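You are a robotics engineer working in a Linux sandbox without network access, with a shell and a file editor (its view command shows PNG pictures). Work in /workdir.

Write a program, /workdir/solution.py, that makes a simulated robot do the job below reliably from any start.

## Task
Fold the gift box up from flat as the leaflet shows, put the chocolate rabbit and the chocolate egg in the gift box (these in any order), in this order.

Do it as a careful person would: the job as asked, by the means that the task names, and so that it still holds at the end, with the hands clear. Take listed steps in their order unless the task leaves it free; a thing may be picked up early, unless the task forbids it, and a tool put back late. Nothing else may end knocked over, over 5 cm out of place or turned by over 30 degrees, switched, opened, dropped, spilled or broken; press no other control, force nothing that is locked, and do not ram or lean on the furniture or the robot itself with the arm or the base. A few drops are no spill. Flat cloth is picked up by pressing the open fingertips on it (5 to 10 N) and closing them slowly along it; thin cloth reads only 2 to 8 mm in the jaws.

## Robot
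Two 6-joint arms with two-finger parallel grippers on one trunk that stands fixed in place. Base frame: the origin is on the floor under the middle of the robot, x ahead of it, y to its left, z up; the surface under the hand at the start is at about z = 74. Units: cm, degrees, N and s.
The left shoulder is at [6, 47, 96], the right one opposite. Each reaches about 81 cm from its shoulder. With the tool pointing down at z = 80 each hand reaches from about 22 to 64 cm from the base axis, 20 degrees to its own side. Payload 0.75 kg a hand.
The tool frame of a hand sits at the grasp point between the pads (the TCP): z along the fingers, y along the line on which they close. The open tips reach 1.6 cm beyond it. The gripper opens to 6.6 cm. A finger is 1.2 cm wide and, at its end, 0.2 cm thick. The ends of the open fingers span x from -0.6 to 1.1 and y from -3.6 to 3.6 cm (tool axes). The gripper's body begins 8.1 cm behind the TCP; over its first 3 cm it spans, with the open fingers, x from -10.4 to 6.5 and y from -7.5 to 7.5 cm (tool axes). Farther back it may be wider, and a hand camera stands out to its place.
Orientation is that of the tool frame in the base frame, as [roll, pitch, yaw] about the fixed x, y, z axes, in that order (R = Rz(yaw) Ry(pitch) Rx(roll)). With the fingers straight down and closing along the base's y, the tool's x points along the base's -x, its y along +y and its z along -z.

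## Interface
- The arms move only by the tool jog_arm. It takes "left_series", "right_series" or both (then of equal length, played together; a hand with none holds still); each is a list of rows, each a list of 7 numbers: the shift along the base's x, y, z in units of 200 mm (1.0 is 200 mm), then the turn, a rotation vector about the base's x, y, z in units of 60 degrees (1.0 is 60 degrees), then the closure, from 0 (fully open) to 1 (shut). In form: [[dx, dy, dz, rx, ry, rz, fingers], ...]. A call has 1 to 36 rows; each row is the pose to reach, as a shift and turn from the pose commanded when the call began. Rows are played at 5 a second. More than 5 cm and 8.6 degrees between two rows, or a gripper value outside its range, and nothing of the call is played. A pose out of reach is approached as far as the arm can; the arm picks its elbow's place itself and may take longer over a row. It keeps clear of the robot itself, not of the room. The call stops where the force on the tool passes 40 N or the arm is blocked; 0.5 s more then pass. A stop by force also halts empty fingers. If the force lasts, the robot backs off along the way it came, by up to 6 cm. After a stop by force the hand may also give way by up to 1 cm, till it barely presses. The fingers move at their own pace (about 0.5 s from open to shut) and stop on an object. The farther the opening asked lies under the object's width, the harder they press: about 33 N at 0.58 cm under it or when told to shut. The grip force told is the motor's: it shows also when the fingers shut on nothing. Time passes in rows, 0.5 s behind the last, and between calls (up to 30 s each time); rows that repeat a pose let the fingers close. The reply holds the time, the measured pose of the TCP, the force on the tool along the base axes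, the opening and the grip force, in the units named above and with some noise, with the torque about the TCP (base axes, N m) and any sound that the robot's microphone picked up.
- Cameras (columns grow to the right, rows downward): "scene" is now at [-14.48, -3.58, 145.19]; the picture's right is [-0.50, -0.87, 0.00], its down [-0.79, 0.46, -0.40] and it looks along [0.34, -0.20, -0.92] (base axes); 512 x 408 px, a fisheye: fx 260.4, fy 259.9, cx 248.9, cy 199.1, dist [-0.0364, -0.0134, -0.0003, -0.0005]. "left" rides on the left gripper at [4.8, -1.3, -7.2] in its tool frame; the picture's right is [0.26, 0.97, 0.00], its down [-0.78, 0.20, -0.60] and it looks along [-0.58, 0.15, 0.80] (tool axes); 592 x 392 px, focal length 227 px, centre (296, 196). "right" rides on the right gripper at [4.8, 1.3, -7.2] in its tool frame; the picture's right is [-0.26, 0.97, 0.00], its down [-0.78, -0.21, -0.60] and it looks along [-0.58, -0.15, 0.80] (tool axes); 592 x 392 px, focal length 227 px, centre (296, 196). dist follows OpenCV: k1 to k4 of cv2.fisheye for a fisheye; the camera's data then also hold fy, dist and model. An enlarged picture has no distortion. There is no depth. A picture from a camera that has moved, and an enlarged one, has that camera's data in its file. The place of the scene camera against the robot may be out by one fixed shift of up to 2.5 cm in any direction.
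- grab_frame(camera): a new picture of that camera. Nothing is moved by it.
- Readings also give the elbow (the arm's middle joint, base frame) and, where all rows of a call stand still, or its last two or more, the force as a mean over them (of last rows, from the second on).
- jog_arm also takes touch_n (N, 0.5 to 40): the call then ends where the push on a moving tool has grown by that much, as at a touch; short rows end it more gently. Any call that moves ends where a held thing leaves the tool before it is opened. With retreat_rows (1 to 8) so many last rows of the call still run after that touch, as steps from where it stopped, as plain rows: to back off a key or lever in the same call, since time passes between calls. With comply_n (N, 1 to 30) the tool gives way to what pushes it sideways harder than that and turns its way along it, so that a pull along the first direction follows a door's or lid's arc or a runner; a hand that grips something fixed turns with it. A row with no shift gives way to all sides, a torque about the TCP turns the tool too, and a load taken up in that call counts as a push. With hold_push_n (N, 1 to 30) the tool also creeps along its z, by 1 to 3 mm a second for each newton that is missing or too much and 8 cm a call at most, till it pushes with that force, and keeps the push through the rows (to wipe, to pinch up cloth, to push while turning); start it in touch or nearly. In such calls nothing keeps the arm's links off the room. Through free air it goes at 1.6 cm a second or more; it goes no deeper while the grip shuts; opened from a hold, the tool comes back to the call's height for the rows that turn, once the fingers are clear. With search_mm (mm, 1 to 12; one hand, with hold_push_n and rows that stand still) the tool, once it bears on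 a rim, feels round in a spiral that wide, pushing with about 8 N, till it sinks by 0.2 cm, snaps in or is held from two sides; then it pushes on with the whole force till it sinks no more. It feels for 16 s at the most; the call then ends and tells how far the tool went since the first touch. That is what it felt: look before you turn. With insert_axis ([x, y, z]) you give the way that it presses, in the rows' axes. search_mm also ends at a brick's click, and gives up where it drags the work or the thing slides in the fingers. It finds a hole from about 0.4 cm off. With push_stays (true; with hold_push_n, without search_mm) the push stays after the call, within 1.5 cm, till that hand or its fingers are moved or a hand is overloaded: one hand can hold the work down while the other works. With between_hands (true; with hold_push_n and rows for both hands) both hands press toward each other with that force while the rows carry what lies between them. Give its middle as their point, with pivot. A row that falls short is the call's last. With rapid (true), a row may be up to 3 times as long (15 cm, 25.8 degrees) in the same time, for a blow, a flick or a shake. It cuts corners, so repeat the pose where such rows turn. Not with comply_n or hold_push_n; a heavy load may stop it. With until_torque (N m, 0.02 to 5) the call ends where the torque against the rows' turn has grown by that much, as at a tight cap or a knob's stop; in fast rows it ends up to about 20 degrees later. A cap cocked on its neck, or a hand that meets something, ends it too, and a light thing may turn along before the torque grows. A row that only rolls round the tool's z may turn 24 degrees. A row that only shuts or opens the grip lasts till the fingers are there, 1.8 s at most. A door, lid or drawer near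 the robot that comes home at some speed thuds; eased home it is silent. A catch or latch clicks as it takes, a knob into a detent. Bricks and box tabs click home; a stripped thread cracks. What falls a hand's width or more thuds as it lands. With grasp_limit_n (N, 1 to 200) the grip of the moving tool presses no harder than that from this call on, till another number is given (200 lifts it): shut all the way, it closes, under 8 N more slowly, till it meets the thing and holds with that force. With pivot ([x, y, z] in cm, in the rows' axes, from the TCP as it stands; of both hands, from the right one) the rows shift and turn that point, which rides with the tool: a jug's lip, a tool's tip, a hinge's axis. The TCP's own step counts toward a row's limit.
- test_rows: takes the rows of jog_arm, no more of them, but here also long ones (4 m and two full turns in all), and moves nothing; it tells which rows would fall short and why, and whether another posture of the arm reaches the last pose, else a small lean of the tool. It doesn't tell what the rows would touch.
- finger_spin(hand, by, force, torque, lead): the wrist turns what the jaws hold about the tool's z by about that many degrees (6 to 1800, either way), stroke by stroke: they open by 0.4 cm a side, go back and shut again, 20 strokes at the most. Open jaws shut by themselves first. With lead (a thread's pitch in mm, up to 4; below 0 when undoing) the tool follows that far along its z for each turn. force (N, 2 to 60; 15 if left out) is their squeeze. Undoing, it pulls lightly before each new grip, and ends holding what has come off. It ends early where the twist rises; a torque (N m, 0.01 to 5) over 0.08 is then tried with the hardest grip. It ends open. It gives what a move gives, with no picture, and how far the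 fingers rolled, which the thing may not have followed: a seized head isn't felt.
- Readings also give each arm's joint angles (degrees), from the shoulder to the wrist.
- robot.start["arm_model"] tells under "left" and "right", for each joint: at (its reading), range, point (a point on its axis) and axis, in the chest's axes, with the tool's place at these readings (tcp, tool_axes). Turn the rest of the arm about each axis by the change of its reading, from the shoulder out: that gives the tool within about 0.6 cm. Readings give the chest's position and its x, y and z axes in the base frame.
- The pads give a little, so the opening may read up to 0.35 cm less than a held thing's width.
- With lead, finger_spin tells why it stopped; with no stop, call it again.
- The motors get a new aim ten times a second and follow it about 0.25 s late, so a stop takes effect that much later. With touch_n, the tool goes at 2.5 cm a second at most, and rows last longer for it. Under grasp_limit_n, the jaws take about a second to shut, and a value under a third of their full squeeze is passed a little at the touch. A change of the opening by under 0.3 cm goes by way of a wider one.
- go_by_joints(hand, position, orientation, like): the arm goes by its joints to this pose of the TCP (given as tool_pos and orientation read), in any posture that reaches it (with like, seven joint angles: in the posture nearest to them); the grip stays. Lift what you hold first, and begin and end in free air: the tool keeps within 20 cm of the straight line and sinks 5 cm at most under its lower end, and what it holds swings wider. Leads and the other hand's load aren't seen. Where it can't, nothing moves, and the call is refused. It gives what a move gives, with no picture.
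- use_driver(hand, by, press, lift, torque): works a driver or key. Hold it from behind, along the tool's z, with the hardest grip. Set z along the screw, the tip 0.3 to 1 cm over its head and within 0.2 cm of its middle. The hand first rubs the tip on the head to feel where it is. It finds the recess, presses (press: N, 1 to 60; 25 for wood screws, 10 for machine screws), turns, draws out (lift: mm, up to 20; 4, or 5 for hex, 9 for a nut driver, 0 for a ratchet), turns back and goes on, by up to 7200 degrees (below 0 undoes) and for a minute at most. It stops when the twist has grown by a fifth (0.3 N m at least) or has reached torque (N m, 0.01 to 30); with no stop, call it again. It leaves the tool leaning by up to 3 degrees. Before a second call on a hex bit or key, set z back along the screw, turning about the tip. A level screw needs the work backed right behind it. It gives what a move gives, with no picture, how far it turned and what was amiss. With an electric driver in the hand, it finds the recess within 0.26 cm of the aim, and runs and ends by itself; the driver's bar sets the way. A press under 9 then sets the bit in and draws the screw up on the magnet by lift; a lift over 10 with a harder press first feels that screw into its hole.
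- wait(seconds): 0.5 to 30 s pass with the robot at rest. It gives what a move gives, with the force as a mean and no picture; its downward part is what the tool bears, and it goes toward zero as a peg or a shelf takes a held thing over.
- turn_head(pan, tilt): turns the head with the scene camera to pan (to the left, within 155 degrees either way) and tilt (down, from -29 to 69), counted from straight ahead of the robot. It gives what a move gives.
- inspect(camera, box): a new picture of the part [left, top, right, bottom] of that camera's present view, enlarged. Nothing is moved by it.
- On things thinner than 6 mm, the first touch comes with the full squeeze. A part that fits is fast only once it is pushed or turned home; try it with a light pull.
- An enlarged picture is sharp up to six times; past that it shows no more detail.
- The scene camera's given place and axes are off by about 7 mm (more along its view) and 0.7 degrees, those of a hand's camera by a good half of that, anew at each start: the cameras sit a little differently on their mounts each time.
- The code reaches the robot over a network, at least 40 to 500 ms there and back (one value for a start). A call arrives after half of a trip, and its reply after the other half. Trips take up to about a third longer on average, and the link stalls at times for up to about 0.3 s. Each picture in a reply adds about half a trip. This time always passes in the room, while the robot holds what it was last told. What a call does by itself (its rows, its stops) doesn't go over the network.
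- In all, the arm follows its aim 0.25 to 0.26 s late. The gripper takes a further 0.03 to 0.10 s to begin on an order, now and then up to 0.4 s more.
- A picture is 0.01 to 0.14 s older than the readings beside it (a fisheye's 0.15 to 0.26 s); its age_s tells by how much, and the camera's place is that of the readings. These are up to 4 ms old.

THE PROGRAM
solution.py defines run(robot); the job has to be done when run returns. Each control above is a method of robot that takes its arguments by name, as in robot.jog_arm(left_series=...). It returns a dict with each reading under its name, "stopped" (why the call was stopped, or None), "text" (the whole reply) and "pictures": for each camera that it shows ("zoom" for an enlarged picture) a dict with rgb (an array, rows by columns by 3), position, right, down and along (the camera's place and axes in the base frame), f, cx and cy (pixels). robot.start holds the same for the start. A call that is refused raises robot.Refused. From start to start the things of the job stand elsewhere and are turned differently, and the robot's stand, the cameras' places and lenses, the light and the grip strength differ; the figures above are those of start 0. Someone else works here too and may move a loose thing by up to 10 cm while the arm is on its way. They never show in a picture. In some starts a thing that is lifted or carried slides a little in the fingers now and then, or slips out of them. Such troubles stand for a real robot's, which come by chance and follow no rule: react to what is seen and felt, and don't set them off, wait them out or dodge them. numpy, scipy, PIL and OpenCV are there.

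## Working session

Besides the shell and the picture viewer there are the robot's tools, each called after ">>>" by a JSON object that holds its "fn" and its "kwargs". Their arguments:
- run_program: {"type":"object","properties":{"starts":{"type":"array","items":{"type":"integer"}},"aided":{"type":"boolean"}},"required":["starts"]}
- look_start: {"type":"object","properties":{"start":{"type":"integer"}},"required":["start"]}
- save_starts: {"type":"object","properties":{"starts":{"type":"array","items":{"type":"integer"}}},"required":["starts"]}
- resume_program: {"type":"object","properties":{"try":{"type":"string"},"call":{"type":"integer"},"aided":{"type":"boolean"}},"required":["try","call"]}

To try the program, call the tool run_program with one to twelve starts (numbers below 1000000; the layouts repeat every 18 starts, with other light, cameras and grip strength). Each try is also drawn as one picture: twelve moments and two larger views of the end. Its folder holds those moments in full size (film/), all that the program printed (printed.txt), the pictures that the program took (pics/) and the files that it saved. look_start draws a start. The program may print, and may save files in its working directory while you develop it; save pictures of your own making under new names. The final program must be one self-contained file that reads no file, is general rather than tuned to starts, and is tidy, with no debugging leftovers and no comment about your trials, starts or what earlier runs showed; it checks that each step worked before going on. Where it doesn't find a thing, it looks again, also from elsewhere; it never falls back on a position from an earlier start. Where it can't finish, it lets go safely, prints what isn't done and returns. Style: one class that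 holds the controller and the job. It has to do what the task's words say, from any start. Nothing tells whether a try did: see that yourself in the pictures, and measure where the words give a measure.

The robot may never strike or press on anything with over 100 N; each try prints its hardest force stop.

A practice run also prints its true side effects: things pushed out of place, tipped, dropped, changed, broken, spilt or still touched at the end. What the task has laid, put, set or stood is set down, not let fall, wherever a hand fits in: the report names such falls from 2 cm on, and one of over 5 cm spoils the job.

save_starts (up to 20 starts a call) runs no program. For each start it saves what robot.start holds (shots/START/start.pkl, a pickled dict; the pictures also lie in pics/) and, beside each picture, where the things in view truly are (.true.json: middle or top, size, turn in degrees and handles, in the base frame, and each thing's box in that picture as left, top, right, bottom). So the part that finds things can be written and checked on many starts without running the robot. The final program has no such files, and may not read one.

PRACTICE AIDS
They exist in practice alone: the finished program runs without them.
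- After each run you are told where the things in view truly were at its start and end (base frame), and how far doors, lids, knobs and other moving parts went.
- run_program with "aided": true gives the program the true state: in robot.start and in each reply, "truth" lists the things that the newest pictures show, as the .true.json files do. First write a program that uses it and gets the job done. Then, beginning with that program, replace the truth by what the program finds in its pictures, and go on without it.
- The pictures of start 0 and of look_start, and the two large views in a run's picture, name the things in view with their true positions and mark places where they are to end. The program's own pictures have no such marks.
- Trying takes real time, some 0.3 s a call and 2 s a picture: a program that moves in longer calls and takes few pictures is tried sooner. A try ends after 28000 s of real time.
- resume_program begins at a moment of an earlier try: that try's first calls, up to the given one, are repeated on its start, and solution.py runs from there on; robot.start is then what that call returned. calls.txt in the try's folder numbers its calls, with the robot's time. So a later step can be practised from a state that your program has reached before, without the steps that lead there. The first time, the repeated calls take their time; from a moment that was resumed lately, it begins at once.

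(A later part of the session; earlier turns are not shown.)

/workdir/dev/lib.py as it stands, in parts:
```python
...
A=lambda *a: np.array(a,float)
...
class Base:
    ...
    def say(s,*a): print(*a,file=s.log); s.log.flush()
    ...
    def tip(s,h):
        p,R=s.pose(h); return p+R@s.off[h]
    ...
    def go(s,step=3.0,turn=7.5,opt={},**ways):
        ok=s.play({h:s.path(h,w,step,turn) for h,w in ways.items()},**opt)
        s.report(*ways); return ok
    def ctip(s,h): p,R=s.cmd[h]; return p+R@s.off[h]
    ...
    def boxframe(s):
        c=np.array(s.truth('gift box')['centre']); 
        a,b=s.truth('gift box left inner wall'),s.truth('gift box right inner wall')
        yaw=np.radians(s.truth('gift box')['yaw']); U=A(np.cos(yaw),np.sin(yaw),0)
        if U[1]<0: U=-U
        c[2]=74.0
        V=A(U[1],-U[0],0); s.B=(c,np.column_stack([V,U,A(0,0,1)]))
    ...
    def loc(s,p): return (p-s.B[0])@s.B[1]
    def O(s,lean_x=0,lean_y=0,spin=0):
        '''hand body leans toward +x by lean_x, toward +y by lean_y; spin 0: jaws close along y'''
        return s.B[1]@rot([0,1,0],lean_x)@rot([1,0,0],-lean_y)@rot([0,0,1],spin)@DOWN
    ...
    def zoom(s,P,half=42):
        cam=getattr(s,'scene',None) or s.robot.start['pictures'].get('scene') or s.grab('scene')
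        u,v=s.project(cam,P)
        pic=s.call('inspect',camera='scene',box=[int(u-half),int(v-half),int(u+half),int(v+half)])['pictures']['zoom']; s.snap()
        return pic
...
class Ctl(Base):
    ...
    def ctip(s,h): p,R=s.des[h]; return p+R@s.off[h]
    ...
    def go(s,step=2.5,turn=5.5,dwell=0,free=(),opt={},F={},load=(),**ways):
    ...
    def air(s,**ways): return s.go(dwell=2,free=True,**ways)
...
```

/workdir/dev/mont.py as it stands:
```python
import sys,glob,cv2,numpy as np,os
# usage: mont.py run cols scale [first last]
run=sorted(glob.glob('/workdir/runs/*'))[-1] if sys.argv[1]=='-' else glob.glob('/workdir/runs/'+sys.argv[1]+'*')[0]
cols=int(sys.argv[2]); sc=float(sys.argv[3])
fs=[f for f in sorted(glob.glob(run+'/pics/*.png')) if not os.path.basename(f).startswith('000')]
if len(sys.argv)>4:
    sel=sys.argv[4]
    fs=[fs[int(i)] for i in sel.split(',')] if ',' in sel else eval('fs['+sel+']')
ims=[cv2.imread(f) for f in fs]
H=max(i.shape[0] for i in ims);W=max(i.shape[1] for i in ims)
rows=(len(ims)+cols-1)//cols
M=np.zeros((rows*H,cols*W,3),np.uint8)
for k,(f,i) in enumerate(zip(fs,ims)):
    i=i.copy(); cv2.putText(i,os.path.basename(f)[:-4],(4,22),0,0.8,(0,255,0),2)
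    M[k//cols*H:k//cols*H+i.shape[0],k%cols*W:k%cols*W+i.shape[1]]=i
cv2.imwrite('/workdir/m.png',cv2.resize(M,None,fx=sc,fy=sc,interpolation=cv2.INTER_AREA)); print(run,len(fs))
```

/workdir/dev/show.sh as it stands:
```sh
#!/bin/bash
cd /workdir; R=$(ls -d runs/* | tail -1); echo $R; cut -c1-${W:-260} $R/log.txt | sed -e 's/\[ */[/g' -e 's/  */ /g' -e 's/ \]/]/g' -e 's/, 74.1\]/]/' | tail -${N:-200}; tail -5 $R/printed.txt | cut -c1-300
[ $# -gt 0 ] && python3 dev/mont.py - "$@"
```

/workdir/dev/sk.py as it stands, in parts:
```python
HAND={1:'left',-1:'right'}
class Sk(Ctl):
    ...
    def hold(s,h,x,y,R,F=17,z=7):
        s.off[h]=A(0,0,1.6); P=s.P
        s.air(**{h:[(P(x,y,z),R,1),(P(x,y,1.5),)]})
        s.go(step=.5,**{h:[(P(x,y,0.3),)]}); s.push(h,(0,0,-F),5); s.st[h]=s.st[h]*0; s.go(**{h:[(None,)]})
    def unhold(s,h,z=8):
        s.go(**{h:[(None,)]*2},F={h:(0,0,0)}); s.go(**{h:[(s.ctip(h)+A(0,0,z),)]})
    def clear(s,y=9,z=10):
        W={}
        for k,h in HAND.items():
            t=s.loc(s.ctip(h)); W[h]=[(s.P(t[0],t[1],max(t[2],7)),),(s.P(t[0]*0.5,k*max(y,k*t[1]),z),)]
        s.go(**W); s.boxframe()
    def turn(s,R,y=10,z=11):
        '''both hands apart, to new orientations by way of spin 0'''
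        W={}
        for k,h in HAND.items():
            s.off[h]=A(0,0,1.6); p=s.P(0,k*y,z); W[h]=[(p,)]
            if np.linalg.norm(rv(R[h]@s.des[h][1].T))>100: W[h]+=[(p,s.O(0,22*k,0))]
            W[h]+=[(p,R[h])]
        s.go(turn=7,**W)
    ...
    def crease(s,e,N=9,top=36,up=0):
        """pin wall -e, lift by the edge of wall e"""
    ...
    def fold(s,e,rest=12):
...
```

```bash
cd /workdir; dev/show.sh 4 0.6
```

```text
runs/032_start0
#25 l [0.1 9.8 11.3] e[0.1 -0.2 0.3] F[-3. 2. -9.] w6.6 r [0.1 -10. 11.2] e[0.1 0. 0.2] F[13. 15. -4.] w0.0 box[37.0, 4.2]-89.0,0 FW=10
#26 r [-12.2 -0.7 1.6] e[-0.1 0.1 0.1] F[-6. -16. 5.] w6.6 FW=10
#27 l [7.5 1. 1.1] e[-0.1 0.2 -0.4] F[-12. 11. 5.] w0.0 FW=10
#28 l [7.8 0.6 0.4] e[0.2 -0.2 0.1] F[-1. 1. 5.] w0.0 box[37.0, 4.1]-89.0,0 FW=10
#29 l [7.7 0.7 0.3] e[0.1 -0.1 -0.] F[9. -10. 19.] w0.0 box[37.0, 4.2, 74.2]-89.0,0 FW=10
#30 l [7.7 0.7 0.3] e[0.1 -0.1 0.] F[2. -3. 13.] w0.0 box[36.9, 4.2, 74.2]-89.0,0 FW=10
#31 r [-12. -0.2 0.5] e[0.1 0.6 0.5] F[1. 4. 5.] w6.6 FW=10
#32 r [-10.7 -0.9 0.3] e[0.1 -0.1 -0.1] F[-12. -15. 5.] w6.6 box[36.9, 4.2]-89.0,0 FW=10
#33 r [-10.6 -0.8 0.5] e[0.2 -0. -0.1] F[-9. -1. -9.] w6.6 l [7.7 0.8 0.3] e[0.1 0. -0.] F[-2. 2. 13.] w0.0 box[36.9, 4.3]-89.0,0 FW=12
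#34 r [-10. -0.7 3.5] e[0.6 0.1 0.3] F[-10. -2. -9.] w6.6 box[37.0, 4.3, 74.9]-89.0,7 BW=7 FW=23
#35 r [-8.9 -0.8 6.7] e[0.7 -0. 0.1] F[-6. -0. -10.] w6.6 box[37.3, 4.3, 76.1]-89.0,18 BW=18 FW=24
#36 r [-6.4 -1.4 10.2] e[1.2 -0.6 -0.3] F[-6. -3. -8.] w6.6 box[38.1, 4.3, 77.7]-89.0,34 BW=34 FW=23
#39 r [-9.1 -1.1 6.5] e[0.7 -0.3 0.1] F[2. 5. 6.] w6.6 box[37.3, 4.3, 76.3]-89.0,20 BW=20 FW=17
#40 r [-11.8 -0.9 4.] e[0.3 -0.1 0.] F[3. 4. 6.] w6.6 l [7.6 0.9 0.3] e[-0. 0.1 0.] F[-1. 2. 9.] w0.0 box[37.1, 4.3, 75.5]-89.0,13 BW=12 FW=14
#41 l [7.6 0.8 0.3] e[-0. 0. 0.] F[1. -1. -2.] w0.0 BW=12 FW=14
#42 l [7.8 0.7 4.4] e[0.2 -0.1 0.1] F[2. -2. -8.] w0.0 box[37.0, 4.3]-89.0,0 BW=12 FW=14
#43 l [3.8 9. 10.] e[0. 0. -0.] F[15. -11. -5.] w0.0 r [-5.9 -8.9 10.2] e[0.1 0.1 0.2] F[10. 15. -6.] w6.6 BW=12 FW=14
#44 l [0. 10. 11.1] e[0. 0. 0.1] F[15. -11. -3.] w0.0 r [0.2 -10. 11.1] e[0.2 -0. 0.1] F[11. 14. -4.] w6.6 BW=12 FW=14
#45 r [-12. -3. 1.4] e[-0. -0. -0.1] F[-7. -12. 6.] w6.6 BW=12 FW=14
#46 l [0.4 1.6 1.5] e[-0.3 0.1 -0.] F[-1. 3. 6.] w0.0 BW=12 FW=14
#47 l [0.4 1.5 0.3] e[-0.3 -0. 0.] F[-12. 11. 9.] w0.0 box[37.0, 4.2, 74.2]-89.0,0 BW=12 FW=14
#48 l [0.5 1.5 0.3] e[-0.2 -0. -0.] F[8. -10. 22.] w0.0 box[37.1, 4.2]-89.0,0 BW=12 FW=14
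#49 l [0.5 1.5 0.3] e[-0.2 -0. -0.] F[-2. -1. 12.] w0.0 BW=12 FW=14
#50 r [-11.1 -2.9 0.4] e[-0.3 0.1 0.2] F[-12. -14. 9.] w6.6 BW=12 FW=14
#51 r [-10.2 -3.1 0.9] e[0.4 -0.1 0.1] F[-9. -5. -10.] w6.6 l [0.5 1.5 0.3] e[-0.2 -0. -0.] F[9. -9. 12.] w0.0 BW=12 FW=20
#52 r [-7.9 -2.8 3.1] e[-0.2 0.2 0.] F[-18. -18. 6.] w6.6 box[37.2, 4.3]-89.0,0 BW=12 FW=60
#53 r [-4.1 -2.8 2.4] e[-0.2 0.2 0.1] F[-10. -6. 9.] w6.6 BW=12 FW=135
#55 r [-8.8 -3. 3.7] e[0.2 -0. 0.2] F[11. 16. -7.] w6.6 l [0.5 1.6 0.3] e[-0.2 0.1 0.] F[4. -3. 7.] w0.0 box[37.2, 4.3]-88.0,0 BW=12 FW=72
#56 r [-8.8 -5. 8.2] e[0.2 -0. 0.2] F[8. 15. -7.] w6.6 BW=12 FW=72
#57 l [0.5 1.6 0.3] e[-0.2 0.1 0.] F[-1. 1. -1.] w0.0 BW=12 FW=72
#58 l [0.6 1.5 7.5] e[-0.1 -0. 0.2] F[-2. 1. -10.] w0.0 box[37.2, 4.3]-89.0,0 BW=12 FW=72
#59 l [0.4 8.9 10.2] e[0. -0.1 0.2] F[11. -11. -6.] w0.0 r [-4.3 -9. 10.1] e[0.2 0. 0.1] F[8. 11. -7.] w6.6 BW=12 FW=72
#60 l [0.1 10. 10.9] e[0.1 -0. -0.1] F[-15. 7. 1.] w0.0 r [0.3 -10. 11.] e[0.3 -0. 0.] F[-7. -8. 1.] w6.6 BW=12 FW=72
#61 l [12.1 3. 1.6] e[0.1 0. 0.1] F[-16. 13. 6.] w6.6 BW=12 FW=72
#62 r [-0.8 -1.8 1.5] e[-0.1 -0.3 0.] F[-5. -8. 6.] w0.0 BW=12 FW=72
#63 r [-0.6 -1.5 0.5] e[0.1 0. 0.2] F[-9. -13. 7.] w0.0 box[37.2, 4.4]-89.0,0 BW=12 FW=72
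#64 r [-0.6 -1.5 0.5] e[0.1 0. 0.2] F[-2. -1. 22.] w0.0 BW=12 FW=72
#65 r [-0.6 -1.5 0.5] e[0.1 0. 0.2] F[5. 6. 16.] w0.0 BW=12 FW=72
#66 l [11. 3.1 0.2] e[0.2 0.1 -0.] F[19. -13. -8.] w6.6 BW=12 FW=72
#67 l [10.4 2.9 0.8] e[-0.1 -0.1 0.1] F[16. -7. -9.] w6.6 r [-0.7 -1.5 0.5] e[0. -0. 0.2] F[-7. -5. 16.] w0.0 box[37.2, 4.4]-88.0,0 BW=21 FW=72
#68 l [7.9 3.2 3.5] e[0.3 0.2 0.4] F[23. -12. -4.] w6.6 box[36.9, 4.5]-87.0,0 BW=63 FW=72
#69 l [3.9 3.1 2.8] e[0. 0.1 0.5] F[10. -4. -1.] w6.6 BW=129 FW=72
#71 l [8.9 3. 3.6] e[-0.1 -0. 0.1] F[-17. 12. 3.] w6.6 r [-0.9 -1.5 0.5] e[-0.2 0. 0.2] F[-6. -4. 9.] w0.0 BW=69 FW=72
#72 l [9.1 4.9 7.8] e[0.1 -0.1 -0.2] F[16. -12. -7.] w6.6 BW=69 FW=72
#73 r [-0.6 -1.3 0.6] e[0.1 0.2 0.3] F[0. 0. 0.] w0.0 box[37.0, 4.5]-87.0,0 BW=69 FW=72
#74 r [-0.5 -1.4 7.4] e[0.2 0.1 0.1] F[-3. -4. -8.] w0.0 BW=69 FW=72
#75 l [4.5 9.2 9.9] e[0. 0.2 -0.1] F[14. -10. -4.] w6.6 r [-0. -8.9 10.3] e[0.3 0.1 0.3] F[14. 15. -3.] w0.0 BW=69 FW=72
/workdir/runs/032_start0 5
```

View /workdir/m.png

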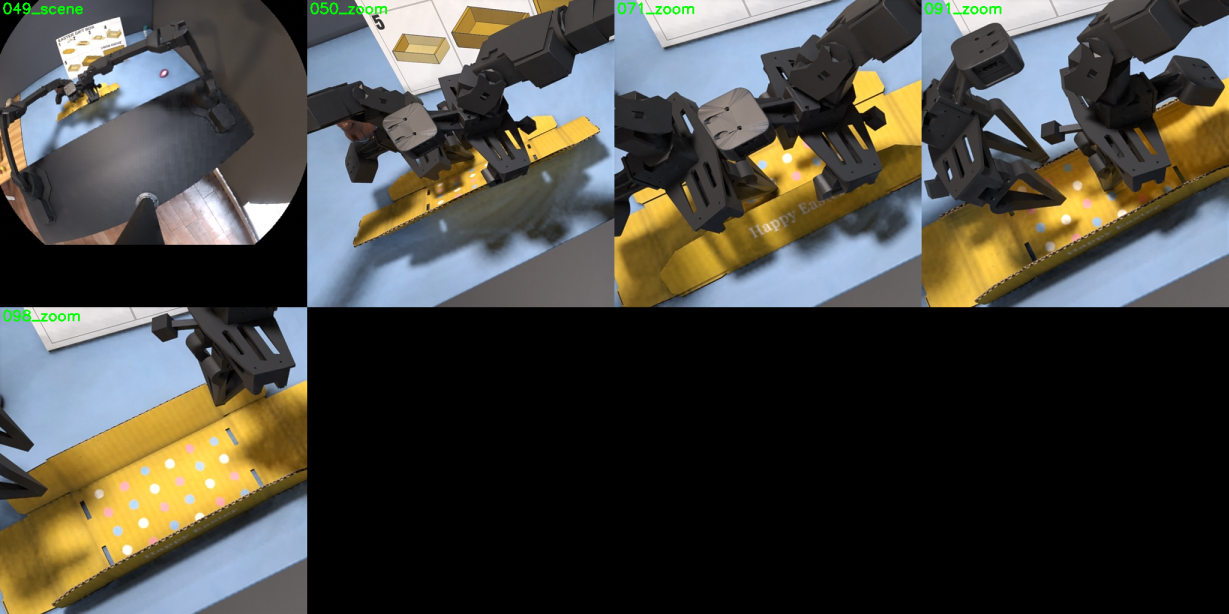

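```bash
cd /workdir
cat >> dev/sk.py <<'E'
    def ears(s,k):
        P=s.P; O=s.O; h,o=HAND[k],HAND[-k]
        s.turn({h:O(0,20*k,90*k),o:O(0,-20*k,-90*k)})
        s.go(**{h:[(P(9,12.3*k,9),None,1)]})
        s.hold(o,0,-3*k,O(0,-20*k,-90*k),z=8,F=17)
        for e in (1,-1):
            s.air(**{h:[(P(10*e,12.3*k,8),O(-6*e,20*k,90*k),1),(P(10*e,12.3*k,3),)]})
            for seg in (((6.5,12.3),(4.4,11.5)),((3.4,9.5),),((3.7,7.5),(4.7,6.3)),((5.8,6.0),)):
                s.go(step=1,dwell=1,**{h:[(P(x*e,y*k,3),) for x,y in seg]})
            s.zoom(P(0,7*k,2),35)
            s.go(step=1.5,**{h:[(P(x*e,y*k,z),) for x,y,z in ((4.5,6.5,3),(3.4,8,3),(3.4,11,3.5),(3.4,12,8))]})
        s.unhold(o,7); s.clear()
E
cat > dev/e7.py <<'E'
def run(robot):
    s=Sk(robot,('032',75)); s.boxframe()
    try:
        s.ears(1); s.ears(-1); s.zoom(s.P(0,0,2))
    except SystemError as e: s.say('ERR',e)
E
cat dev/lib.py dev/sk.py dev/e7.py > solution.py; tail -3 runs/032*/calls.txt
```

```text
74 153.9 s jog_arm
75 155.8 s jog_arm
76 156.2 s inspect
```

>>> {"fn": "resume_program", "kwargs": {"try": "032_start0", "call": 75, "aided": true}}

```text
start 0: the program ran to its end; ended at 191 s after 17 calls; force stops 1, the hardest at 40 N; side effects: favour left front ear is still touched; picture: runs/033_start0/film.png
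truly, at the start (base frame, cm): gift box middle [39.7, -4.1, 74.1], turned -96.0 degrees; chocolate rabbit middle [58.6, 19.6, 77.9], turned 77.0 degrees; gift box inside top [40.1, -4.1, 74.3], turned -96.0 degrees; chocolate egg middle [34.7, -43.0, 75.5], turned 110.0 degrees; gift box left front ear middle [32.5, 8.4, 74.1], turned to 0.0 degrees (shut 90.0, open 0.0); gift box left wall top middle [41.2, 10.3, 74.1], turned to 0.0 degrees (shut 90.0, open 0.0); gift box left outer wall middle [40.9, 7.6, 74.1], turned to 0.0 degrees (shut 90.0, open 0.0); gift box left inner wall middle [41.5, 13.0, 74.1], turned to 0.0 degrees (shut 90.0, open 0.0); gift box right inner wall middle [37.8, -21.1, 74.1], turned to 0.0 degrees (shut 90.0, open 0.0); gift box right wall top middle [38.1, -18.5, 74.1], turned to 0.0 degrees (shut 90.0, open 0.0); gift box front wall middle [31.1, -3.2, 74.1], turned to 0.0 degrees (shut 90.0, open 0.0); gift box right back ear middle [46.8, -16.6, 74.1], turned to 0.0 degrees (shut 90.0, open 0.0); gift box left back ear middle [49.3, 6.7, 74.1], turned to 0.0 degrees (shut 90.0, open 0.0); gift box right outer wall middle [38.4, -15.7, 74.1], turned to 0.0 degrees (shut 90.0, open 0.0); gift box right front ear middle [30.0, -14.8, 74.1], turned to 0.0 degrees (shut 90.0, open 0.0); gift box back wall middle [48.2, -5.0, 74.1], turned to -0.0 degrees (shut 90.0, open 0.0)
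truly, at the end (base frame, cm): gift box middle [38.4, 3.4, 74.4], turned -90.0 degrees; chocolate rabbit middle [58.6, 19.6, 77.9], turned 77.0 degrees; gift box inside top [38.8, 3.4, 74.6], turned -90.0 degrees; chocolate egg middle [34.7, -43.0, 75.5], turned 110.0 degrees; gift box left front ear middle [34.0, 14.9, 76.4], turned to 19.0 degrees (shut 90.0, open 0.0); gift box front wall middle [33.3, 3.3, 76.6], turned to 116.3 degrees (shut 90.0, open 0.0); gift box left outer wall middle [38.3, 15.2, 74.4], turned to -8.1 degrees (shut 90.0, open 0.0); gift box left wall top middle [38.3, 17.9, 74.1], turned to 6.2 degrees (shut 90.0, open 0.0); gift box back wall middle [45.6, 3.4, 76.6], turned to 62.4 degrees (shut 90.0, open 0.0); gift box right outer wall middle [38.4, -8.3, 74.2], turned to 1.9 degrees (shut 90.0, open 0.0); gift box left inner wall middle [38.3, 20.6, 74.1], turned to 0.4 degrees (shut 90.0, open 0.0); gift box right front ear middle [33.2, -8.3, 76.2], turned to -1.5 degrees (shut 90.0, open 0.0); gift box left back ear middle [43.2, 12.5, 77.9], turned to 86.2 degrees (shut 90.0, open 0.0); gift box right back ear middle [45.6, -8.3, 76.1], turned to -0.1 degrees (shut 90.0, open 0.0); gift box right wall top middle [38.4, -11.1, 74.2], turned to 0.7 degrees (shut 90.0, open 0.0); gift box right inner wall middle [38.4, -13.7, 74.2], turned to -0.0 degrees (shut 90.0, open 0.0)
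truly, parts that move: gift box left front ear turns from 90 (shut) to 0 (open) degrees: 0 at the start, -0.4 to 21.5 on the way, 19 at the end; gift box left wall top turns from 90 (shut) to 0 (open) degrees: 0 at the start, 0 to 6.9 on the way, 6.2 at the end; gift box left outer wall turns from 90 (shut) to 0 (open) degrees: 0 at the start, -8.7 to 1.5 on the way, -8.1 at the end; gift box left inner wall turns from 90 (shut) to 0 (open) degrees: 0 at the start, 0 to 0.4 on the way, 0.4 at the end; gift box right inner wall turns from 90 (shut) to 0 (open) degrees: 0 at the start, 0 to 0 on the way, -0 at the end; gift box right wall top turns from 90 (shut) to 0 (open) degrees: 0 at the start, 0 to 0.9 on the way, 0.7 at the end; gift box front wall turns from 90 (shut) to 0 (open) degrees: 0 at the start, 0 to 133.9 on the way, 116.3 at the end; gift box right back ear turns from 90 (shut) to 0 (open) degrees: 0 at the start, -0.1 to 0.1 on the way, -0.1 at the end
```

```bash
cd /workdir; dev/show.sh 3 0.6 1:
```

```text
runs/033_start0
#76 l [-0. 10. 10.9] e[-0. -0. -0.1] F[-11. 11. 1.] w6.6 r [0.1 -9.9 11.] e[0.1 0.1 0.] F[-8. -9. 1.] w0.0 box[37.2, 4.5]-87.0,0 BW=70 FW=71
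#77 l [9. 12.3 9.] e[-0. 0. 0.] F[-15. 9. 1.] w0.0 BW=70 FW=71
#78 r [0.2 -3. 1.7] e[0.2 0. 0.2] F[4. 4. 4.] w0.0 BW=70 FW=71
#79 r [0.1 -2.9 0.5] e[0.1 0.1 0.2] F[-3. -3. 5.] w0.0 box[37.2, 4.6]-87.0,0 BW=70 FW=71
#80 r [0.1 -2.9 0.4] e[0.1 0.1 0.1] F[7. 9. 21.] w0.0 BW=70 FW=71
#81 r [0.1 -2.9 0.4] e[0.1 0.1 0.1] F[4. 7. 14.] w0.0 BW=70 FW=71
#82 l [9.9 12.4 3.2] e[-0.1 0.1 0.2] F[4. -1. 6.] w0.0 box[37.2, 4.5]-87.0,0 BW=70 FW=71
#83 l [4.7 11.7 3.2] e[0.3 0.2 0.2] F[17. -8. -8.] w0.0 BW=93 FW=71 LBE=45
#84 l [3.4 9.5 2.9] e[0. 0. -0.1] F[-9. 11. 5.] w0.0 BW=70 FW=71 LBE=97
#85 l [4.7 6.3 2.9] e[-0. -0. -0.1] F[-12. 12. 4.] w0.0 BW=65 FW=71 LBE=146
#86 l [5.8 5.9 2.9] e[0. -0.1 -0.1] F[-12. 10. 4.] w0.0 BW=63 FW=71 LBE=159
#88 l [3.3 12. 7.9] e[-0.1 0. -0.1] F[7. -6. -7.] w0.0 box[37.1, 4.5]-87.0,0 BW=62 FW=71 LBE=86
#89 l [-10.2 12.3 2.8] e[-0.2 0. -0.2] F[4. -2. 6.] w0.0 BW=62 FW=71 LBE=86
#90 l [-4.5 11.8 2.9] e[-0.1 0.3 -0.1] F[-17. 17. 12.] w0.0 box[37.2, 4.5, 74.4]-87.0,1 BW=62 FW=111 LBE=86 LFE=22 LOW=-7 LWT=6 ROW=2
#91 l [-3.7 10.5 2.7] e[-0.3 1. -0.3] F[-19. 29. 14.] w0.0 box[38.0, 3.8, 74.4]-89.0,2 BW=62 FW=115 LBE=86 LFE=21 LOW=-9 LWT=7 ROW=2
STOP stopped in row 5 (left hand): the force on the tool passed its limit at 40 N (the readings are from after the stop); the commanded pose is now the measured one []
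#92 l [-3.7 8.8 2.6] e[0. 0. 0.] F[4. -5. 2.] w0.0 box[38.4, 3.4, 74.4]-90.0,2 BW=62 FW=116 LBE=86 LFE=19 LOW=-8 LWT=6 ROW=2
ERR stoppedTraceback (most recent call last):
  File "/workdir/dev/mont.py", line 10, in <module>
    H=max(i.shape[0] for i in ims);W=max(i.shape[1] for i in ims)
ValueError: max() iterable argument is empty
```

```bash
cd /workdir
python3 - <<'E'
t=open('dev/sk.py').read()
i=t.index("    def ears(")
t=t[:i]+'''    def ears(s,k):
        P=s.P; O=s.O; h,o=HAND[k],HAND[-k]; w=3.6; g=1-w/6.6
        s.turn({h:O(0,20*k,90*k),o:O(0,-20*k,-90*k)})
        s.go(**{h:[(P(6,12.8*k,9),None,g)]})
        s.hold(o,0,-3*k,O(0,-20*k,-90*k),z=8,F=17)
        for e in (1,-1):
            s.off[h]=A(0,-w/2*e*k,1.6)
            Q=lambda x,y,z,l:(P(x*e,y*k,z),O(l*e,15*k,90*k),g)
            s.air(**{h:[Q(9.3,12.8,8,0),Q(9.3,12.8,1.4,0)]})
            for seg in (((6.3,12.9,14),),((4.2,12.2,14),),((2.9,10.3,8),),((2.9,8,0),(4,6.3,-6)),((5.1,5.8,-8),)):
                s.go(step=1,turn=3,dwell=1,**{h:[Q(x,y,1.4,l) for x,y,l in seg]})
            s.zoom(P(0,7*k,2),35)
            s.go(step=1.5,**{h:[Q(4,6.5,1.5,-5),Q(2.9,8.5,1.6,0),Q(2.9,11.5,2,0),Q(2.9,12.5,8,0)]})
        s.unhold(o,7); s.clear()
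'''
open('dev/sk.py','w').write(t)
E
cat dev/lib.py dev/sk.py dev/e7.py > solution.py
```

```text
(no output)
```

>>> {"fn": "resume_program", "kwargs": {"try": "032_start0", "call": 75, "aided": true}}

```text
start 0: the program ran to its end; ended at 253 s after 51 calls; force stops 0; side effects: none; picture: runs/034_start0/film.png
truly, at the start (base frame, cm): gift box middle [39.7, -4.1, 74.1], turned -96.0 degrees; chocolate rabbit middle [58.6, 19.6, 77.9], turned 77.0 degrees; gift box inside top [40.1, -4.1, 74.3], turned -96.0 degrees; chocolate egg middle [34.7, -43.0, 75.5], turned 110.0 degrees; gift box left front ear middle [32.5, 8.4, 74.1], turned to 0.0 degrees (shut 90.0, open 0.0); gift box left wall top middle [41.2, 10.3, 74.1], turned to 0.0 degrees (shut 90.0, open 0.0); gift box left outer wall middle [40.9, 7.6, 74.1], turned to 0.0 degrees (shut 90.0, open 0.0); gift box left inner wall middle [41.5, 13.0, 74.1], turned to 0.0 degrees (shut 90.0, open 0.0); gift box right inner wall middle [37.8, -21.1, 74.1], turned to 0.0 degrees (shut 90.0, open 0.0); gift box right wall top middle [38.1, -18.5, 74.1], turned to 0.0 degrees (shut 90.0, open 0.0); gift box front wall middle [31.1, -3.2, 74.1], turned to 0.0 degrees (shut 90.0, open 0.0); gift box right back ear middle [46.8, -16.6, 74.1], turned to 0.0 degrees (shut 90.0, open 0.0); gift box left back ear middle [49.3, 6.7, 74.1], turned to 0.0 degrees (shut 90.0, open 0.0); gift box right outer wall middle [38.4, -15.7, 74.1], turned to 0.0 degrees (shut 90.0, open 0.0); gift box right front ear middle [30.0, -14.8, 74.1], turned to 0.0 degrees (shut 90.0, open 0.0); gift box back wall middle [48.2, -5.0, 74.1], turned to -0.0 degrees (shut 90.0, open 0.0)
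truly, at the end (base frame, cm): gift box middle [37.2, 4.3, 74.1], turned -87.0 degrees; chocolate rabbit middle [58.6, 19.6, 77.9], turned 77.0 degrees; gift box inside top [37.6, 4.3, 74.3], turned -87.0 degrees; chocolate egg middle [34.7, -43.0, 75.5], turned 110.0 degrees; gift box left front ear middle [31.6, 13.2, 77.5], turned to 85.3 degrees (shut 90.0, open 0.0); gift box left back ear middle [41.9, 13.8, 77.5], turned to 82.9 degrees (shut 90.0, open 0.0); gift box right back ear middle [42.8, -5.3, 77.5], turned to 72.4 degrees (shut 90.0, open 0.0); gift box right front ear middle [32.4, -5.2, 77.5], turned to 84.9 degrees (shut 90.0, open 0.0); gift box right wall top middle [37.8, -10.2, 74.2], turned to 0.6 degrees (shut 90.0, open 0.0); gift box right outer wall middle [37.7, -7.5, 74.2], turned to 0.8 degrees (shut 90.0, open 0.0); gift box left outer wall middle [36.6, 16.0, 74.2], turned to 0.1 degrees (shut 90.0, open 0.0); gift box right inner wall middle [37.9, -12.9, 74.3], turned to -0.0 degrees (shut 90.0, open 0.0); gift box left wall top middle [36.5, 18.7, 74.2], turned to 0.2 degrees (shut 90.0, open 0.0); gift box left inner wall middle [36.4, 21.4, 74.2], turned to -0.0 degrees (shut 90.0, open 0.0); gift box front wall middle [29.7, 3.9, 76.2], turned to 56.2 degrees (shut 90.0, open 0.0); gift box back wall middle [44.6, 4.6, 76.2], turned to 56.8 degrees (shut 90.0, open 0.0)
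truly, parts that move: gift box left front ear turns from 90 (shut) to 0 (open) degrees: 0 at the start, -0.4 to 158.2 on the way, 85.3 at the end; gift box left wall top turns from 90 (shut) to 0 (open) degrees: 0 at the start, 0 to 0.2 on the way, 0.2 at the end; gift box left outer wall turns from 90 (shut) to 0 (open) degrees: 0 at the start, 0 to 0.2 on the way, 0.1 at the end; gift box left inner wall turns from 90 (shut) to 0 (open) degrees: 0 at the start, 0 to 0 on the way, -0 at the end; gift box right inner wall turns from 90 (shut) to 0 (open) degrees: 0 at the start, 0 to 0 on the way, -0 at the end; gift box right wall top turns from 90 (shut) to 0 (open) degrees: 0 at the start, 0 to 0.7 on the way, 0.6 at the end; gift box front wall turns from 90 (shut) to 0 (open) degrees: 0 at the start, 0 to 73.1 on the way, 56.2 at the end; gift box right back ear turns from 90 (shut) to 0 (open) degrees: 0 at the start, -0.1 to 162.6 on the way, 72.4 at the end
```

```bash
cd /workdir; dev/show.sh 3 0.6 0:
```

```text
runs/034_start0
#76 l [-0. 10. 10.9] e[-0. -0. -0.1] F[-11. 11. 1.] w6.6 r [0.1 -10. 11.] e[0.1 0. -0.] F[-12. -12. -0.] w0.0 box[37.2, 4.5]-87.0,0 BW=70 FW=71
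#77 l [6. 12.9 9.2] e[-0. 0.1 0.2] F[-14. 9. 2.] w3.6 BW=70 FW=71
#78 r [0.2 -3. 1.7] e[0.2 0. 0.2] F[3. 4. 4.] w0.0 BW=70 FW=71
#79 r [0.2 -2.8 0.6] e[0.2 0.2 0.3] F[5. 6. 5.] w0.0 BW=70 FW=71
#80 r [0.2 -2.9 0.4] e[0.2 0.1 0.1] F[7. 10. 20.] w0.0 box[37.1, 4.5]-87.0,0 BW=70 FW=71
#81 r [0.1 -3. 0.5] e[0.1 0. 0.2] F[1. 4. 12.] w0.0 box[37.1, 4.4]-87.0,0 BW=70 FW=71
#82 l [9.1 12.9 1.5] e[-0.2 0.1 0.1] F[4. -2. 6.] w3.6 BW=70 FW=71
#83 l [6.5 12.9 1.5] e[0.2 -0. 0.1] F[-14. 9. 4.] w3.6 BW=70 FW=71 LBE=7
#84 l [4.4 12.2 1.4] e[0.2 0. -0.] F[17. -10. -8.] w3.6 BW=71 FW=71 LBE=41
#85 l [3. 10.4 1.4] e[0.1 0.1 -0.] F[15. -9. -8.] w3.6 BW=71 FW=71 LBE=80
#86 l [3.9 6.3 1.2] e[-0.1 0. -0.2] F[-10. 13. 5.] w3.6 BW=59 FW=71 LBE=144
#87 l [4.7 5.9 1.] e[-0.4 0.1 -0.4] F[-10. 12. 5.] w3.6 BW=52 FW=71 LBE=156
#89 l [3.1 12.5 8.] e[0.2 0. -0.] F[-0. 1. -9.] w3.6 box[37.1, 4.3]-87.0,0 BW=55 FW=71 LBE=85
#90 l [-9.5 12.8 1.] e[-0.2 0. -0.4] F[2. -4. 8.] w3.6 BW=55 FW=71 LBE=85
#91 l [-6.3 12.9 1.5] e[0. -0. 0.1] F[9. -10. -8.] w3.6 BW=55 FW=71 LBE=85 LFE=9
#92 l [-4.3 12.2 1.3] e[-0.1 0. -0.1] F[-11. 9. 5.] w3.6 BW=55 FW=72 LBE=85 LFE=42
#93 l [-2.9 10.4 1.4] e[0. 0.1 -0.] F[-11. 10. 5.] w3.6 BW=55 FW=72 LBE=85 LFE=80
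#94 l [-3.9 6.3 1.5] e[0.1 -0. 0.1] F[-10. 13. 4.] w3.6 BW=55 FW=68 LBE=85 LFE=144
#95 l [-4.9 5.8 1.5] e[0.2 -0. 0.1] F[-8. 10. 4.] w3.6 BW=55 FW=66 LBE=85 LFE=158
#97 l [-2.9 12.5 8.2] e[0. -0. 0.2] F[-2. 1. -10.] w3.6 BW=55 FW=66 LBE=83 LFE=85
#98 r [0.1 -3.1 0.5] e[0.1 -0.1 0.2] F[1. 1. 0.] w0.0 BW=55 FW=66 LBE=83 LFE=85
#99 r [0.1 -3. 7.5] e[0.1 -0. 0.2] F[-3. -3. -8.] w0.0 BW=55 FW=66 LBE=83 LFE=85
#100 l [-1.4 12.5 10.3] e[0.1 -0. 0.3] F[-1. 0. -11.] w3.6 r [0.2 -9. 10.1] e[0.2 0. 0.1] F[15. 15. -3.] w0.0 BW=55 FW=66 LBE=83 LFE=85
#101 l [-0. 10.1 11.1] e[-0. 0.1 0.1] F[13. -13. -3.] w3.6 r [0.2 -10.1 11.1] e[0.2 -0.1 0.1] F[12. 13. -5.] w0.0 BW=55 FW=66 LBE=83 LFE=85
#102 r [6.2 -13. 9.] e[0.2 -0.2 -0.] F[-17. -11. 1.] w3.6 BW=55 FW=66 LBE=83 LFE=85
#103 l [-0.2 3. 1.4] e[-0.2 0. -0.1] F[-1. 2. 6.] w0.0 BW=55 FW=66 LBE=83 LFE=85
#104 l [-0.3 3. 0.3] e[-0.3 0. 0.] F[-9. 11. 8.] w0.0 BW=55 FW=66 LBE=83 LFE=85
#105 l [-0.2 3. 0.3] e[-0.2 -0. -0.] F[2. -4. 21.] w0.0 box[37.1, 4.2]-87.0,0 BW=55 FW=66 LBE=83 LFE=85
#106 l [-0.2 3. 0.3] e[-0.2 -0. -0.] F[-0. 0. 15.] w0.0 BW=55 FW=66 LBE=83 LFE=85
#107 r [9.5 -12.9 1.3] e[0.2 -0.1 -0.1] F[-0. -1. 5.] w3.6 BW=55 FW=66 LBE=83 LFE=85
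#108 r [6.6 -13. 1.6] e[0.3 -0.1 0.2] F[-19. -14. 3.] w3.6 BW=70 FW=66 LBE=83 LFE=85 RBE=7
#109 r [4.7 -12.4 1.5] e[0.5 -0.2 0.1] F[22. 14. -7.] w3.6 BW=71 FW=66 LBE=83 LFE=85 RBE=42
#110 r [3.1 -10.4 1.5] e[0.2 -0.1 0.1] F[18. 13. -7.] w3.6 BW=71 FW=66 LBE=83 LFE=85 RBE=87
#111 r [4.2 -6.2 1.6] e[0.2 0.1 0.2] F[-4. -5. 4.] w3.6 BW=67 FW=66 LBE=83 LFE=85 RBE=151
#112 r [5.2 -5.8 1.5] e[0.1 0. 0.1] F[-14. -16. 6.] w3.6 BW=66 FW=66 LBE=83 LFE=85 RBE=162
#114 r [3. -12.6 8.] e[0.1 -0.1 -0.] F[0. 2. -8.] w3.6 BW=66 FW=66 LBE=83 LFE=85 RBE=88
#115 r [-9.3 -12.8 1.3] e[-0. -0. -0.1] F[0. -1. 4.] w3.6 BW=66 FW=66 LBE=83 LFE=85 RBE=88
#116 r [-6.3 -12.9 1.7] e[0. 0. 0.3] F[10. 12. -9.] w3.6 BW=66 FW=68 LBE=83 LFE=85 RBE=88 RFE=10
#117 r [-4.2 -12.2 1.3] e[0. -0. -0.1] F[-12. -13. 3.] w3.6 box[37.1, 4.3]-87.0,0 BW=66 FW=73 LBE=83 LFE=85 RBE=88 RFE=42
#118 r [-2.8 -10.4 1.4] e[0.1 -0.1 0.] F[-13. -14. 4.] w3.6 BW=66 FW=72 LBE=83 LFE=85 RBE=88 RFE=81
#119 r [-3.8 -6.5 1.4] e[0.2 -0.2 -0.] F[-13. -16. 4.] w3.6 BW=70 FW=62 LBE=83 LFE=85 RBE=107 RFE=144
#120 r [-4.7 -6. 1.3] e[0.4 -0.2 -0.1] F[-13. -16. 4.] w3.6 BW=70 FW=51 LBE=83 LFE=85 RBE=96 RFE=156
#122 r [-2.7 -12.7 8.1] e[0.2 -0.2 0.1] F[8. 8. -6.] w3.6 BW=57 FW=56 LBE=83 LFE=85 RBE=72 RFE=85
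#123 l [-0.2 3. 0.3] e[-0.2 -0. 0.] F[2. -4. -0.] w0.0 box[37.1, 4.2]-87.0,0 BW=57 FW=56 LBE=83 LFE=85 RBE=72 RFE=85
#124 l [0. 2.9 7.5] e[0. -0.1 0.2] F[-1. 1. -8.] w0.0 box[37.2, 4.3]-87.0,0 BW=57 FW=56 LBE=83 LFE=85 RBE=72 RFE=85
#125 l [0.1 8.9 10.3] e[0.1 -0.1 0.3] F[11. -12. -6.] w0.0 r [-1.1 -12.6 10.2] e[0.3 -0.1 0.2] F[-4. -2. -9.] w3.6 BW=57 FW=56 LBE=83 LFE=85 RBE=72 RFE=85
/workdir/runs/034_start0 5
```

```bash
cd /workdir
cat >> dev/sk.py <<'E'
    def flap(s,k,N=5):
        P=s.P; O=s.O; h,o=HAND[k],HAND[-k]; R=O(0,10*k,0)
        s.turn({h:R,o:O(0,-22*k,-90*k)},y=12); s.off[h]=A(0.25,3.3*k,1.6)
        s.air(**{h:[(P(0,20.6*k,9),R,0),(P(0,20.6*k,1.5),)]})
        s.hold(o,0,-3*k,O(0,-22*k,-90*k),z=8,F=17)
        def arc(th,d=0): t=np.radians(th); return P(0,k*(9.3+9.9*np.cos(t)-0.17*d),z0+10*np.sin(t)-d)
        def F(th): t=np.radians(th-6); return (0,-N*k*np.cos(t),-N*np.sin(t))
        s.go(step=.5,**{h:[(P(0,20.6*k,0),)]}); z0=s.loc(s.tip(h))[2]
        s.go(step=.5,**{h:[(P(0,19.2*k,z0-0.1),)]},F={h:(0,-4*k,-2)})
        s.go(step=1,**{h:[(arc(0,d),) for d in (0.1,0.05,0,-0.05)]},F={h:(0,-N*k,-1)})
        s.go(step=1,**{h:[(arc(t),) for t in (1.5,3,5,8,11,14)]},F={h:F(14)})
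        s.go(step=1,**{h:[(arc(t,d),) for t,d in ((18,0.1),(23,0.3),(30,0.7))]},F={h:(0,-3*k,0)})
        s.go(step=1,**{h:[(arc(t,d),) for t,d in ((40,1.5),(50,2.7),(60,3.7))]},F={h:(0,-1*k,0)})
        s.go(step=1,**{h:[(P(0,k*y,z),) for y,z in ((11.9,5),(10.2,4.8),(9.5,4.3))]},dwell=2)
        s.zoom(P(0,9*k,4),40)
        s.go(**{h:[(P(0,k*18,6),),(P(0,k*19,11),)]},F={h:(0,0,0)})
        s.zoom(P(0,9*k,4),40)
    def roll(s,k):
        P=s.P; O=s.O; h,o=HAND[k],HAND[-k]
        s.off[h]=A(0.25,0,1.6)
        def Q(y,z,lean,w):
            l=np.radians(lean); return (P(0,k*(y+w/2*np.cos(l)),z-w/2*np.sin(l)),O(0,lean*k,0),1-w/6.6)
        s.air(**{h:[Q(18,13,30,5.3),Q(18,7.2,30,5.3)]})
        for seg in (((12,7.2),),((9.3,7.2),),((7.3,7.1),),((5.8,6.3),),((5.1,5.2),)):
            s.go(step=1,dwell=1,**{h:[Q(y,z,30,5.3) for y,z in seg]})
        s.zoom(P(0,9*k,4),40)
        for b in (15,30,45,60,75,90):
            t=np.radians(b); y=8.45-3.3*np.cos(t)-0.1*np.sin(t); z=4.85-3.3*np.sin(t)+0.2*np.cos(t); lean=min(30,(90-b)*0.45)
            s.go(step=0.6,turn=3,dwell=1,**{h:[Q(y,z,lean,(9.65-y)/np.cos(np.radians(lean)))]})
            if b==45: s.zoom(P(0,9*k,4),40)
        s.go(**{h:[(None,None,1)]*4})
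        s.zoom(P(0,9*k,4),40)
        s.go(**{h:[(None,None,0.55)]*3}); s.go(**{h:[(s.ctip(h)+A(0,0,8),)]})
        s.unhold(o,7); s.clear()
E
cat > dev/e7.py <<'E'
def run(robot):
    s=Sk(robot,('034',125)); s.boxframe()
    try:
        s.flap(1); s.roll(1); s.zoom(s.P(0,0,2))
    except SystemError as e: s.say('ERR',e)
E
cat dev/lib.py dev/sk.py dev/e7.py > solution.py
```

```text
(no output)
```

>>> {"fn": "resume_program", "kwargs": {"try": "034_start0", "call": 125, "aided": true}}

```text
start 0: the program ran to its end; ended at 316 s after 38 calls; force stops 0; side effects: none; picture: runs/035_start0/film.png
truly, at the start (base frame, cm): gift box middle [39.7, -4.1, 74.1], turned -96.0 degrees; chocolate rabbit middle [58.6, 19.6, 77.9], turned 77.0 degrees; gift box inside top [40.1, -4.1, 74.3], turned -96.0 degrees; chocolate egg middle [34.7, -43.0, 75.5], turned 110.0 degrees; gift box left front ear middle [32.5, 8.4, 74.1], turned to 0.0 degrees (shut 90.0, open 0.0); gift box left wall top middle [41.2, 10.3, 74.1], turned to 0.0 degrees (shut 90.0, open 0.0); gift box left outer wall middle [40.9, 7.6, 74.1], turned to 0.0 degrees (shut 90.0, open 0.0); gift box left inner wall middle [41.5, 13.0, 74.1], turned to 0.0 degrees (shut 90.0, open 0.0); gift box right inner wall middle [37.8, -21.1, 74.1], turned to 0.0 degrees (shut 90.0, open 0.0); gift box right wall top middle [38.1, -18.5, 74.1], turned to 0.0 degrees (shut 90.0, open 0.0); gift box front wall middle [31.1, -3.2, 74.1], turned to 0.0 degrees (shut 90.0, open 0.0); gift box right back ear middle [46.8, -16.6, 74.1], turned to 0.0 degrees (shut 90.0, open 0.0); gift box left back ear middle [49.3, 6.7, 74.1], turned to 0.0 degrees (shut 90.0, open 0.0); gift box right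 outer wall middle [38.4, -15.7, 74.1], turned to 0.0 degrees (shut 90.0, open 0.0); gift box right front ear middle [30.0, -14.8, 74.1], turned to 0.0 degrees (shut 90.0, open 0.0); gift box back wall middle [48.2, -5.0, 74.1], turned to -0.0 degrees (shut 90.0, open 0.0)
truly, at the end (base frame, cm): gift box middle [37.4, 4.2, 74.1], turned -88.0 degrees; gift box inside top [37.8, 4.3, 74.3], turned -88.0 degrees; chocolate egg middle [34.7, -43.0, 75.5], turned 110.0 degrees; gift box right back ear middle [42.4, -5.6, 77.2], turned to 68.3 degrees (shut 90.0, open 0.0); gift box right front ear middle [32.6, -5.1, 77.5], turned to 86.4 degrees (shut 90.0, open 0.0); gift box left back ear middle [41.4, 13.7, 77.2], turned to 84.2 degrees (shut 90.0, open 0.0); gift box left front ear middle [31.8, 13.3, 77.5], turned to 83.1 degrees (shut 90.0, open 0.0); gift box right outer wall middle [37.8, -7.5, 74.2], turned to 0.2 degrees (shut 90.0, open 0.0); gift box left inner wall middle [36.7, 20.1, 76.6], turned to -0.2 degrees (shut 90.0, open 0.0); gift box right wall top middle [37.9, -10.2, 74.2], turned to 0.6 degrees (shut 90.0, open 0.0); gift box left outer wall middle [36.9, 16.0, 74.2], turned to 0.0 degrees (shut 90.0, open 0.0); gift box left wall top middle [36.8, 18.6, 74.4], turned to 55.0 degrees (shut 90.0, open 0.0); gift box right inner wall middle [38.0, -12.9, 74.2], turned to -0.0 degrees (shut 90.0, open 0.0); gift box back wall middle [44.4, 4.5, 76.4], turned to 69.6 degrees (shut 90.0, open 0.0); gift box front wall middle [29.9, 3.9, 76.2], turned to 56.3 degrees (shut 90.0, open 0.0); leaflet middle [69.3, -11.6, 87.3], turned -99.0 degrees
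truly, parts that move: gift box left front ear turns from 90 (shut) to 0 (open) degrees: 0 at the start, -0.4 to 153.2 on the way, 83.1 at the end; gift box left wall top turns from 90 (shut) to 0 (open) degrees: 0 at the start, 0 to 76.8 on the way, 55 at the end; gift box left outer wall turns from 90 (shut) to 0 (open) degrees: 0 at the start, 0 to 11.4 on the way, 0 at the end; gift box left inner wall turns from 90 (shut) to 0 (open) degrees: 0 at the start, -0.2 to 14.4 on the way, -0.2 at the end; gift box right inner wall turns from 90 (shut) to 0 (open) degrees: 0 at the start, 0 to 0 on the way, -0 at the end; gift box right wall top turns from 90 (shut) to 0 (open) degrees: 0 at the start, 0 to 0.7 on the way, 0.6 at the end; gift box front wall turns from 90 (shut) to 0 (open) degrees: 0 at the start, 0 to 72.7 on the way, 56.3 at the end; gift box right back ear turns from 90 (shut) to 0 (open) degrees: 0 at the start, -0.1 to 161.5 on the way, 68.3 at the end
```

```bash
cd /workdir; dev/show.sh 3 0.8 0:
```

```text
runs/035_start0
#126 l [-0.1 12. 11.] e[-0.1 -0. -0.] F[-3. 4. 1.] w0.0 r [0.3 -12.1 11.1] e[0.3 -0.1 0.1] F[14. 12. -4.] w3.6 box[37.2, 4.3]-87.0,0 BW=70 FW=56 LBE=84 LFE=83 RBE=68 RFE=86
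#127 l [-0.2 20.7 1.5] e[-0.2 0.1 -0.] F[3. -3. 6.] w6.6 BW=70 FW=56 LBE=84 LFE=83 RBE=68 RFE=86
#128 r [-0. -2.9 1.7] e[-0. 0.1 0.2] F[5. 4. 5.] w0.0 BW=70 FW=56 LBE=84 LFE=83 RBE=68 RFE=86
#129 r [-0. -3. 0.5] e[-0. 0. 0.2] F[-9. -13. 9.] w0.0 box[37.3, 4.4]-87.0,0 BW=70 FW=56 LBE=84 LFE=83 RBE=68 RFE=86
#130 r [0. -2.9 0.4] e[0. 0.1 0.1] F[11. 14. 26.] w0.0 BW=70 FW=56 LBE=84 LFE=83 RBE=68 RFE=86
#131 r [-0. -2.9 0.4] e[-0. 0.1 0.1] F[1. 4. 15.] w0.0 BW=70 FW=56 LBE=84 LFE=83 RBE=68 RFE=86
#132 l [-0.4 20.9 -0.] e[-0.4 0.3 -0.] F[-5. 4. 11.] w6.6 BW=70 FW=56 LBE=84 LFE=83 RBE=68 RFE=86
#133 l [-0. 19.4 -0.] e[-0. 0.2 0.1] F[-13. 19. 10.] w6.6 BW=70 FW=56 LBE=84 LFE=83 RBE=68 RFE=86
#134 l [0. 19.3 0.] e[0. 0.1 -0.] F[0. 7. -10.] w6.6 box[37.3, 4.4]-88.0,0 BW=70 FW=56 LBE=84 LFE=83 RBE=68 RFE=86
#135 l [0.1 18.9 2.3] e[0.1 0. -0.1] F[-2. 9. -11.] w6.6 box[37.4, 4.3]-88.0,0 BW=70 FW=56 LBE=84 LFE=83 LIW=7 LOW=7 LWT=8 RBE=68 RFE=86
#136 l [0.2 17.9 4.3] e[0.2 0.1 0.] F[-2. 8. -9.] w6.6 BW=70 FW=56 LBE=84 LFE=83 LIW=14 LOW=11 LWT=18 RBE=68 RFE=86
#137 l [0.1 13.6 5.] e[0.1 0. 0.1] F[-10. 13. 3.] w6.6 BW=70 FW=56 LBE=84 LFE=83 LIW=12 LOW=9 LWT=77 RBE=68 RFE=86
#138 l [0.1 9.3 4.4] e[0.1 -0.2 0.1] F[-12. 14. 2.] w6.6 BW=70 FW=56 LBE=84 LFE=83 LWT=55 RBE=68 RFE=86
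#140 l [-0. 18.9 11.1] e[-0. -0.1 0.1] F[-2. -1. -10.] w6.6 BW=70 FW=56 LBE=84 LFE=83 LWT=55 RBE=68 RFE=86
#142 l [-0.1 20.5 5.5] e[-0.1 0.2 -0.4] F[-0. 0. 7.] w5.3 BW=70 FW=56 LBE=84 LFE=83 LWT=55 RBE=68 RFE=86
#143 l [0. 14.3 6.] e[0. -0. 0.1] F[-8. 7. 6.] w5.3 BW=70 FW=56 LBE=84 LFE=83 LWT=55 RBE=68 RFE=86
#144 l [0.1 11.5 5.9] e[0.1 -0.1 0.1] F[-10. 10. 4.] w5.3 BW=70 FW=56 LBE=84 LFE=83 LWT=55 RBE=68 RFE=86
#145 l [0.1 9.5 6.] e[0.1 -0.1 0.2] F[-10. 9. 5.] w5.3 box[37.4, 4.2]-88.0,0 BW=70 FW=56 LBE=84 LFE=83 LWT=55 RBE=68 RFE=86
#146 l [0.1 8.1 5.1] e[0.1 -0. 0.2] F[-9. 9. 5.] w5.3 BW=70 FW=56 LBE=84 LFE=83 LWT=55 RBE=68 RFE=86
#147 l [0.1 7.4 4.] e[0.1 -0. 0.1] F[-9. 9. 6.] w5.3 BW=70 FW=56 LBE=84 LFE=83 LWT=55 RBE=68 RFE=86
#149 l [0.2 7.2 3.2] e[0.2 -0.2 0.3] F[3. -3. 6.] w5.1 BW=70 FW=56 LBE=84 LFE=83 LWT=55 RBE=68 RFE=86
#150 l [0.1 7.5 2.4] e[0.1 -0.1 0.1] F[-9. 10. 5.] w4.6 BW=70 FW=56 LBE=84 LFE=83 LWT=55 RBE=68 RFE=86
#151 l [-0. 7.8 2.1] e[-0. -0.1 0.1] F[-10. 11. 4.] w3.9 BW=70 FW=56 LBE=84 LFE=83 LWT=55 RBE=68 RFE=86
#153 l [0. 8.1 1.8] e[0. -0.1 0.1] F[-11. 12. 3.] w3.0 BW=70 FW=56 LBE=84 LFE=83 LWT=55 RBE=68 RFE=86
#154 l [0. 8.5 1.8] e[0. -0.1 0.2] F[-11. 13. 4.] w2.2 BW=70 FW=56 LBE=84 LFE=83 LWT=55 RBE=68 RFE=86
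#155 l [-0. 8.8 1.7] e[-0. -0.2 0.2] F[-10. 13. 3.] w1.3 BW=70 FW=56 LBE=84 LFE=83 LWT=55 RBE=68 RFE=86
#156 l [0. 8.8 1.7] e[0. -0.2 0.2] F[-6. 8. 4.] w0.0 BW=70 FW=56 LBE=84 LFE=83 LWT=55 RBE=68 RFE=86
#158 l [0. 8.8 1.7] e[0. -0.2 0.2] F[6. -7. -1.] w3.0 BW=70 FW=56 LBE=84 LFE=83 LWT=55 RBE=68 RFE=86
#159 l [0. 8.8 9.7] e[0. -0.2 0.2] F[-2. 0. -9.] w3.0 BW=70 FW=56 LBE=84 LFE=83 LWT=55 RBE=68 RFE=86
#160 r [0. -3.1 0.5] e[0. -0.1 0.2] F[-4. -4. 1.] w0.0 box[37.4, 4.3]-88.0,0 BW=70 FW=56 LBE=84 LFE=83 LWT=55 RBE=68 RFE=86
#161 r [0.2 -2.9 7.4] e[0.2 0.1 0.1] F[-2. -2. -8.] w0.0 box[37.4, 4.2]-88.0,0 BW=70 FW=56 LBE=84 LFE=83 LWT=55 RBE=68 RFE=86
#162 l [0.1 8.7 10.3] e[0.1 -0.3 0.3] F[4. -4. -8.] w3.0 r [0.4 -9. 10.] e[0.4 -0. 0.] F[15. 15. -4.] w0.0 BW=70 FW=56 LBE=84 LFE=83 LWT=55 RBE=68 RFE=86
/workdir/runs/035_start0 6
```

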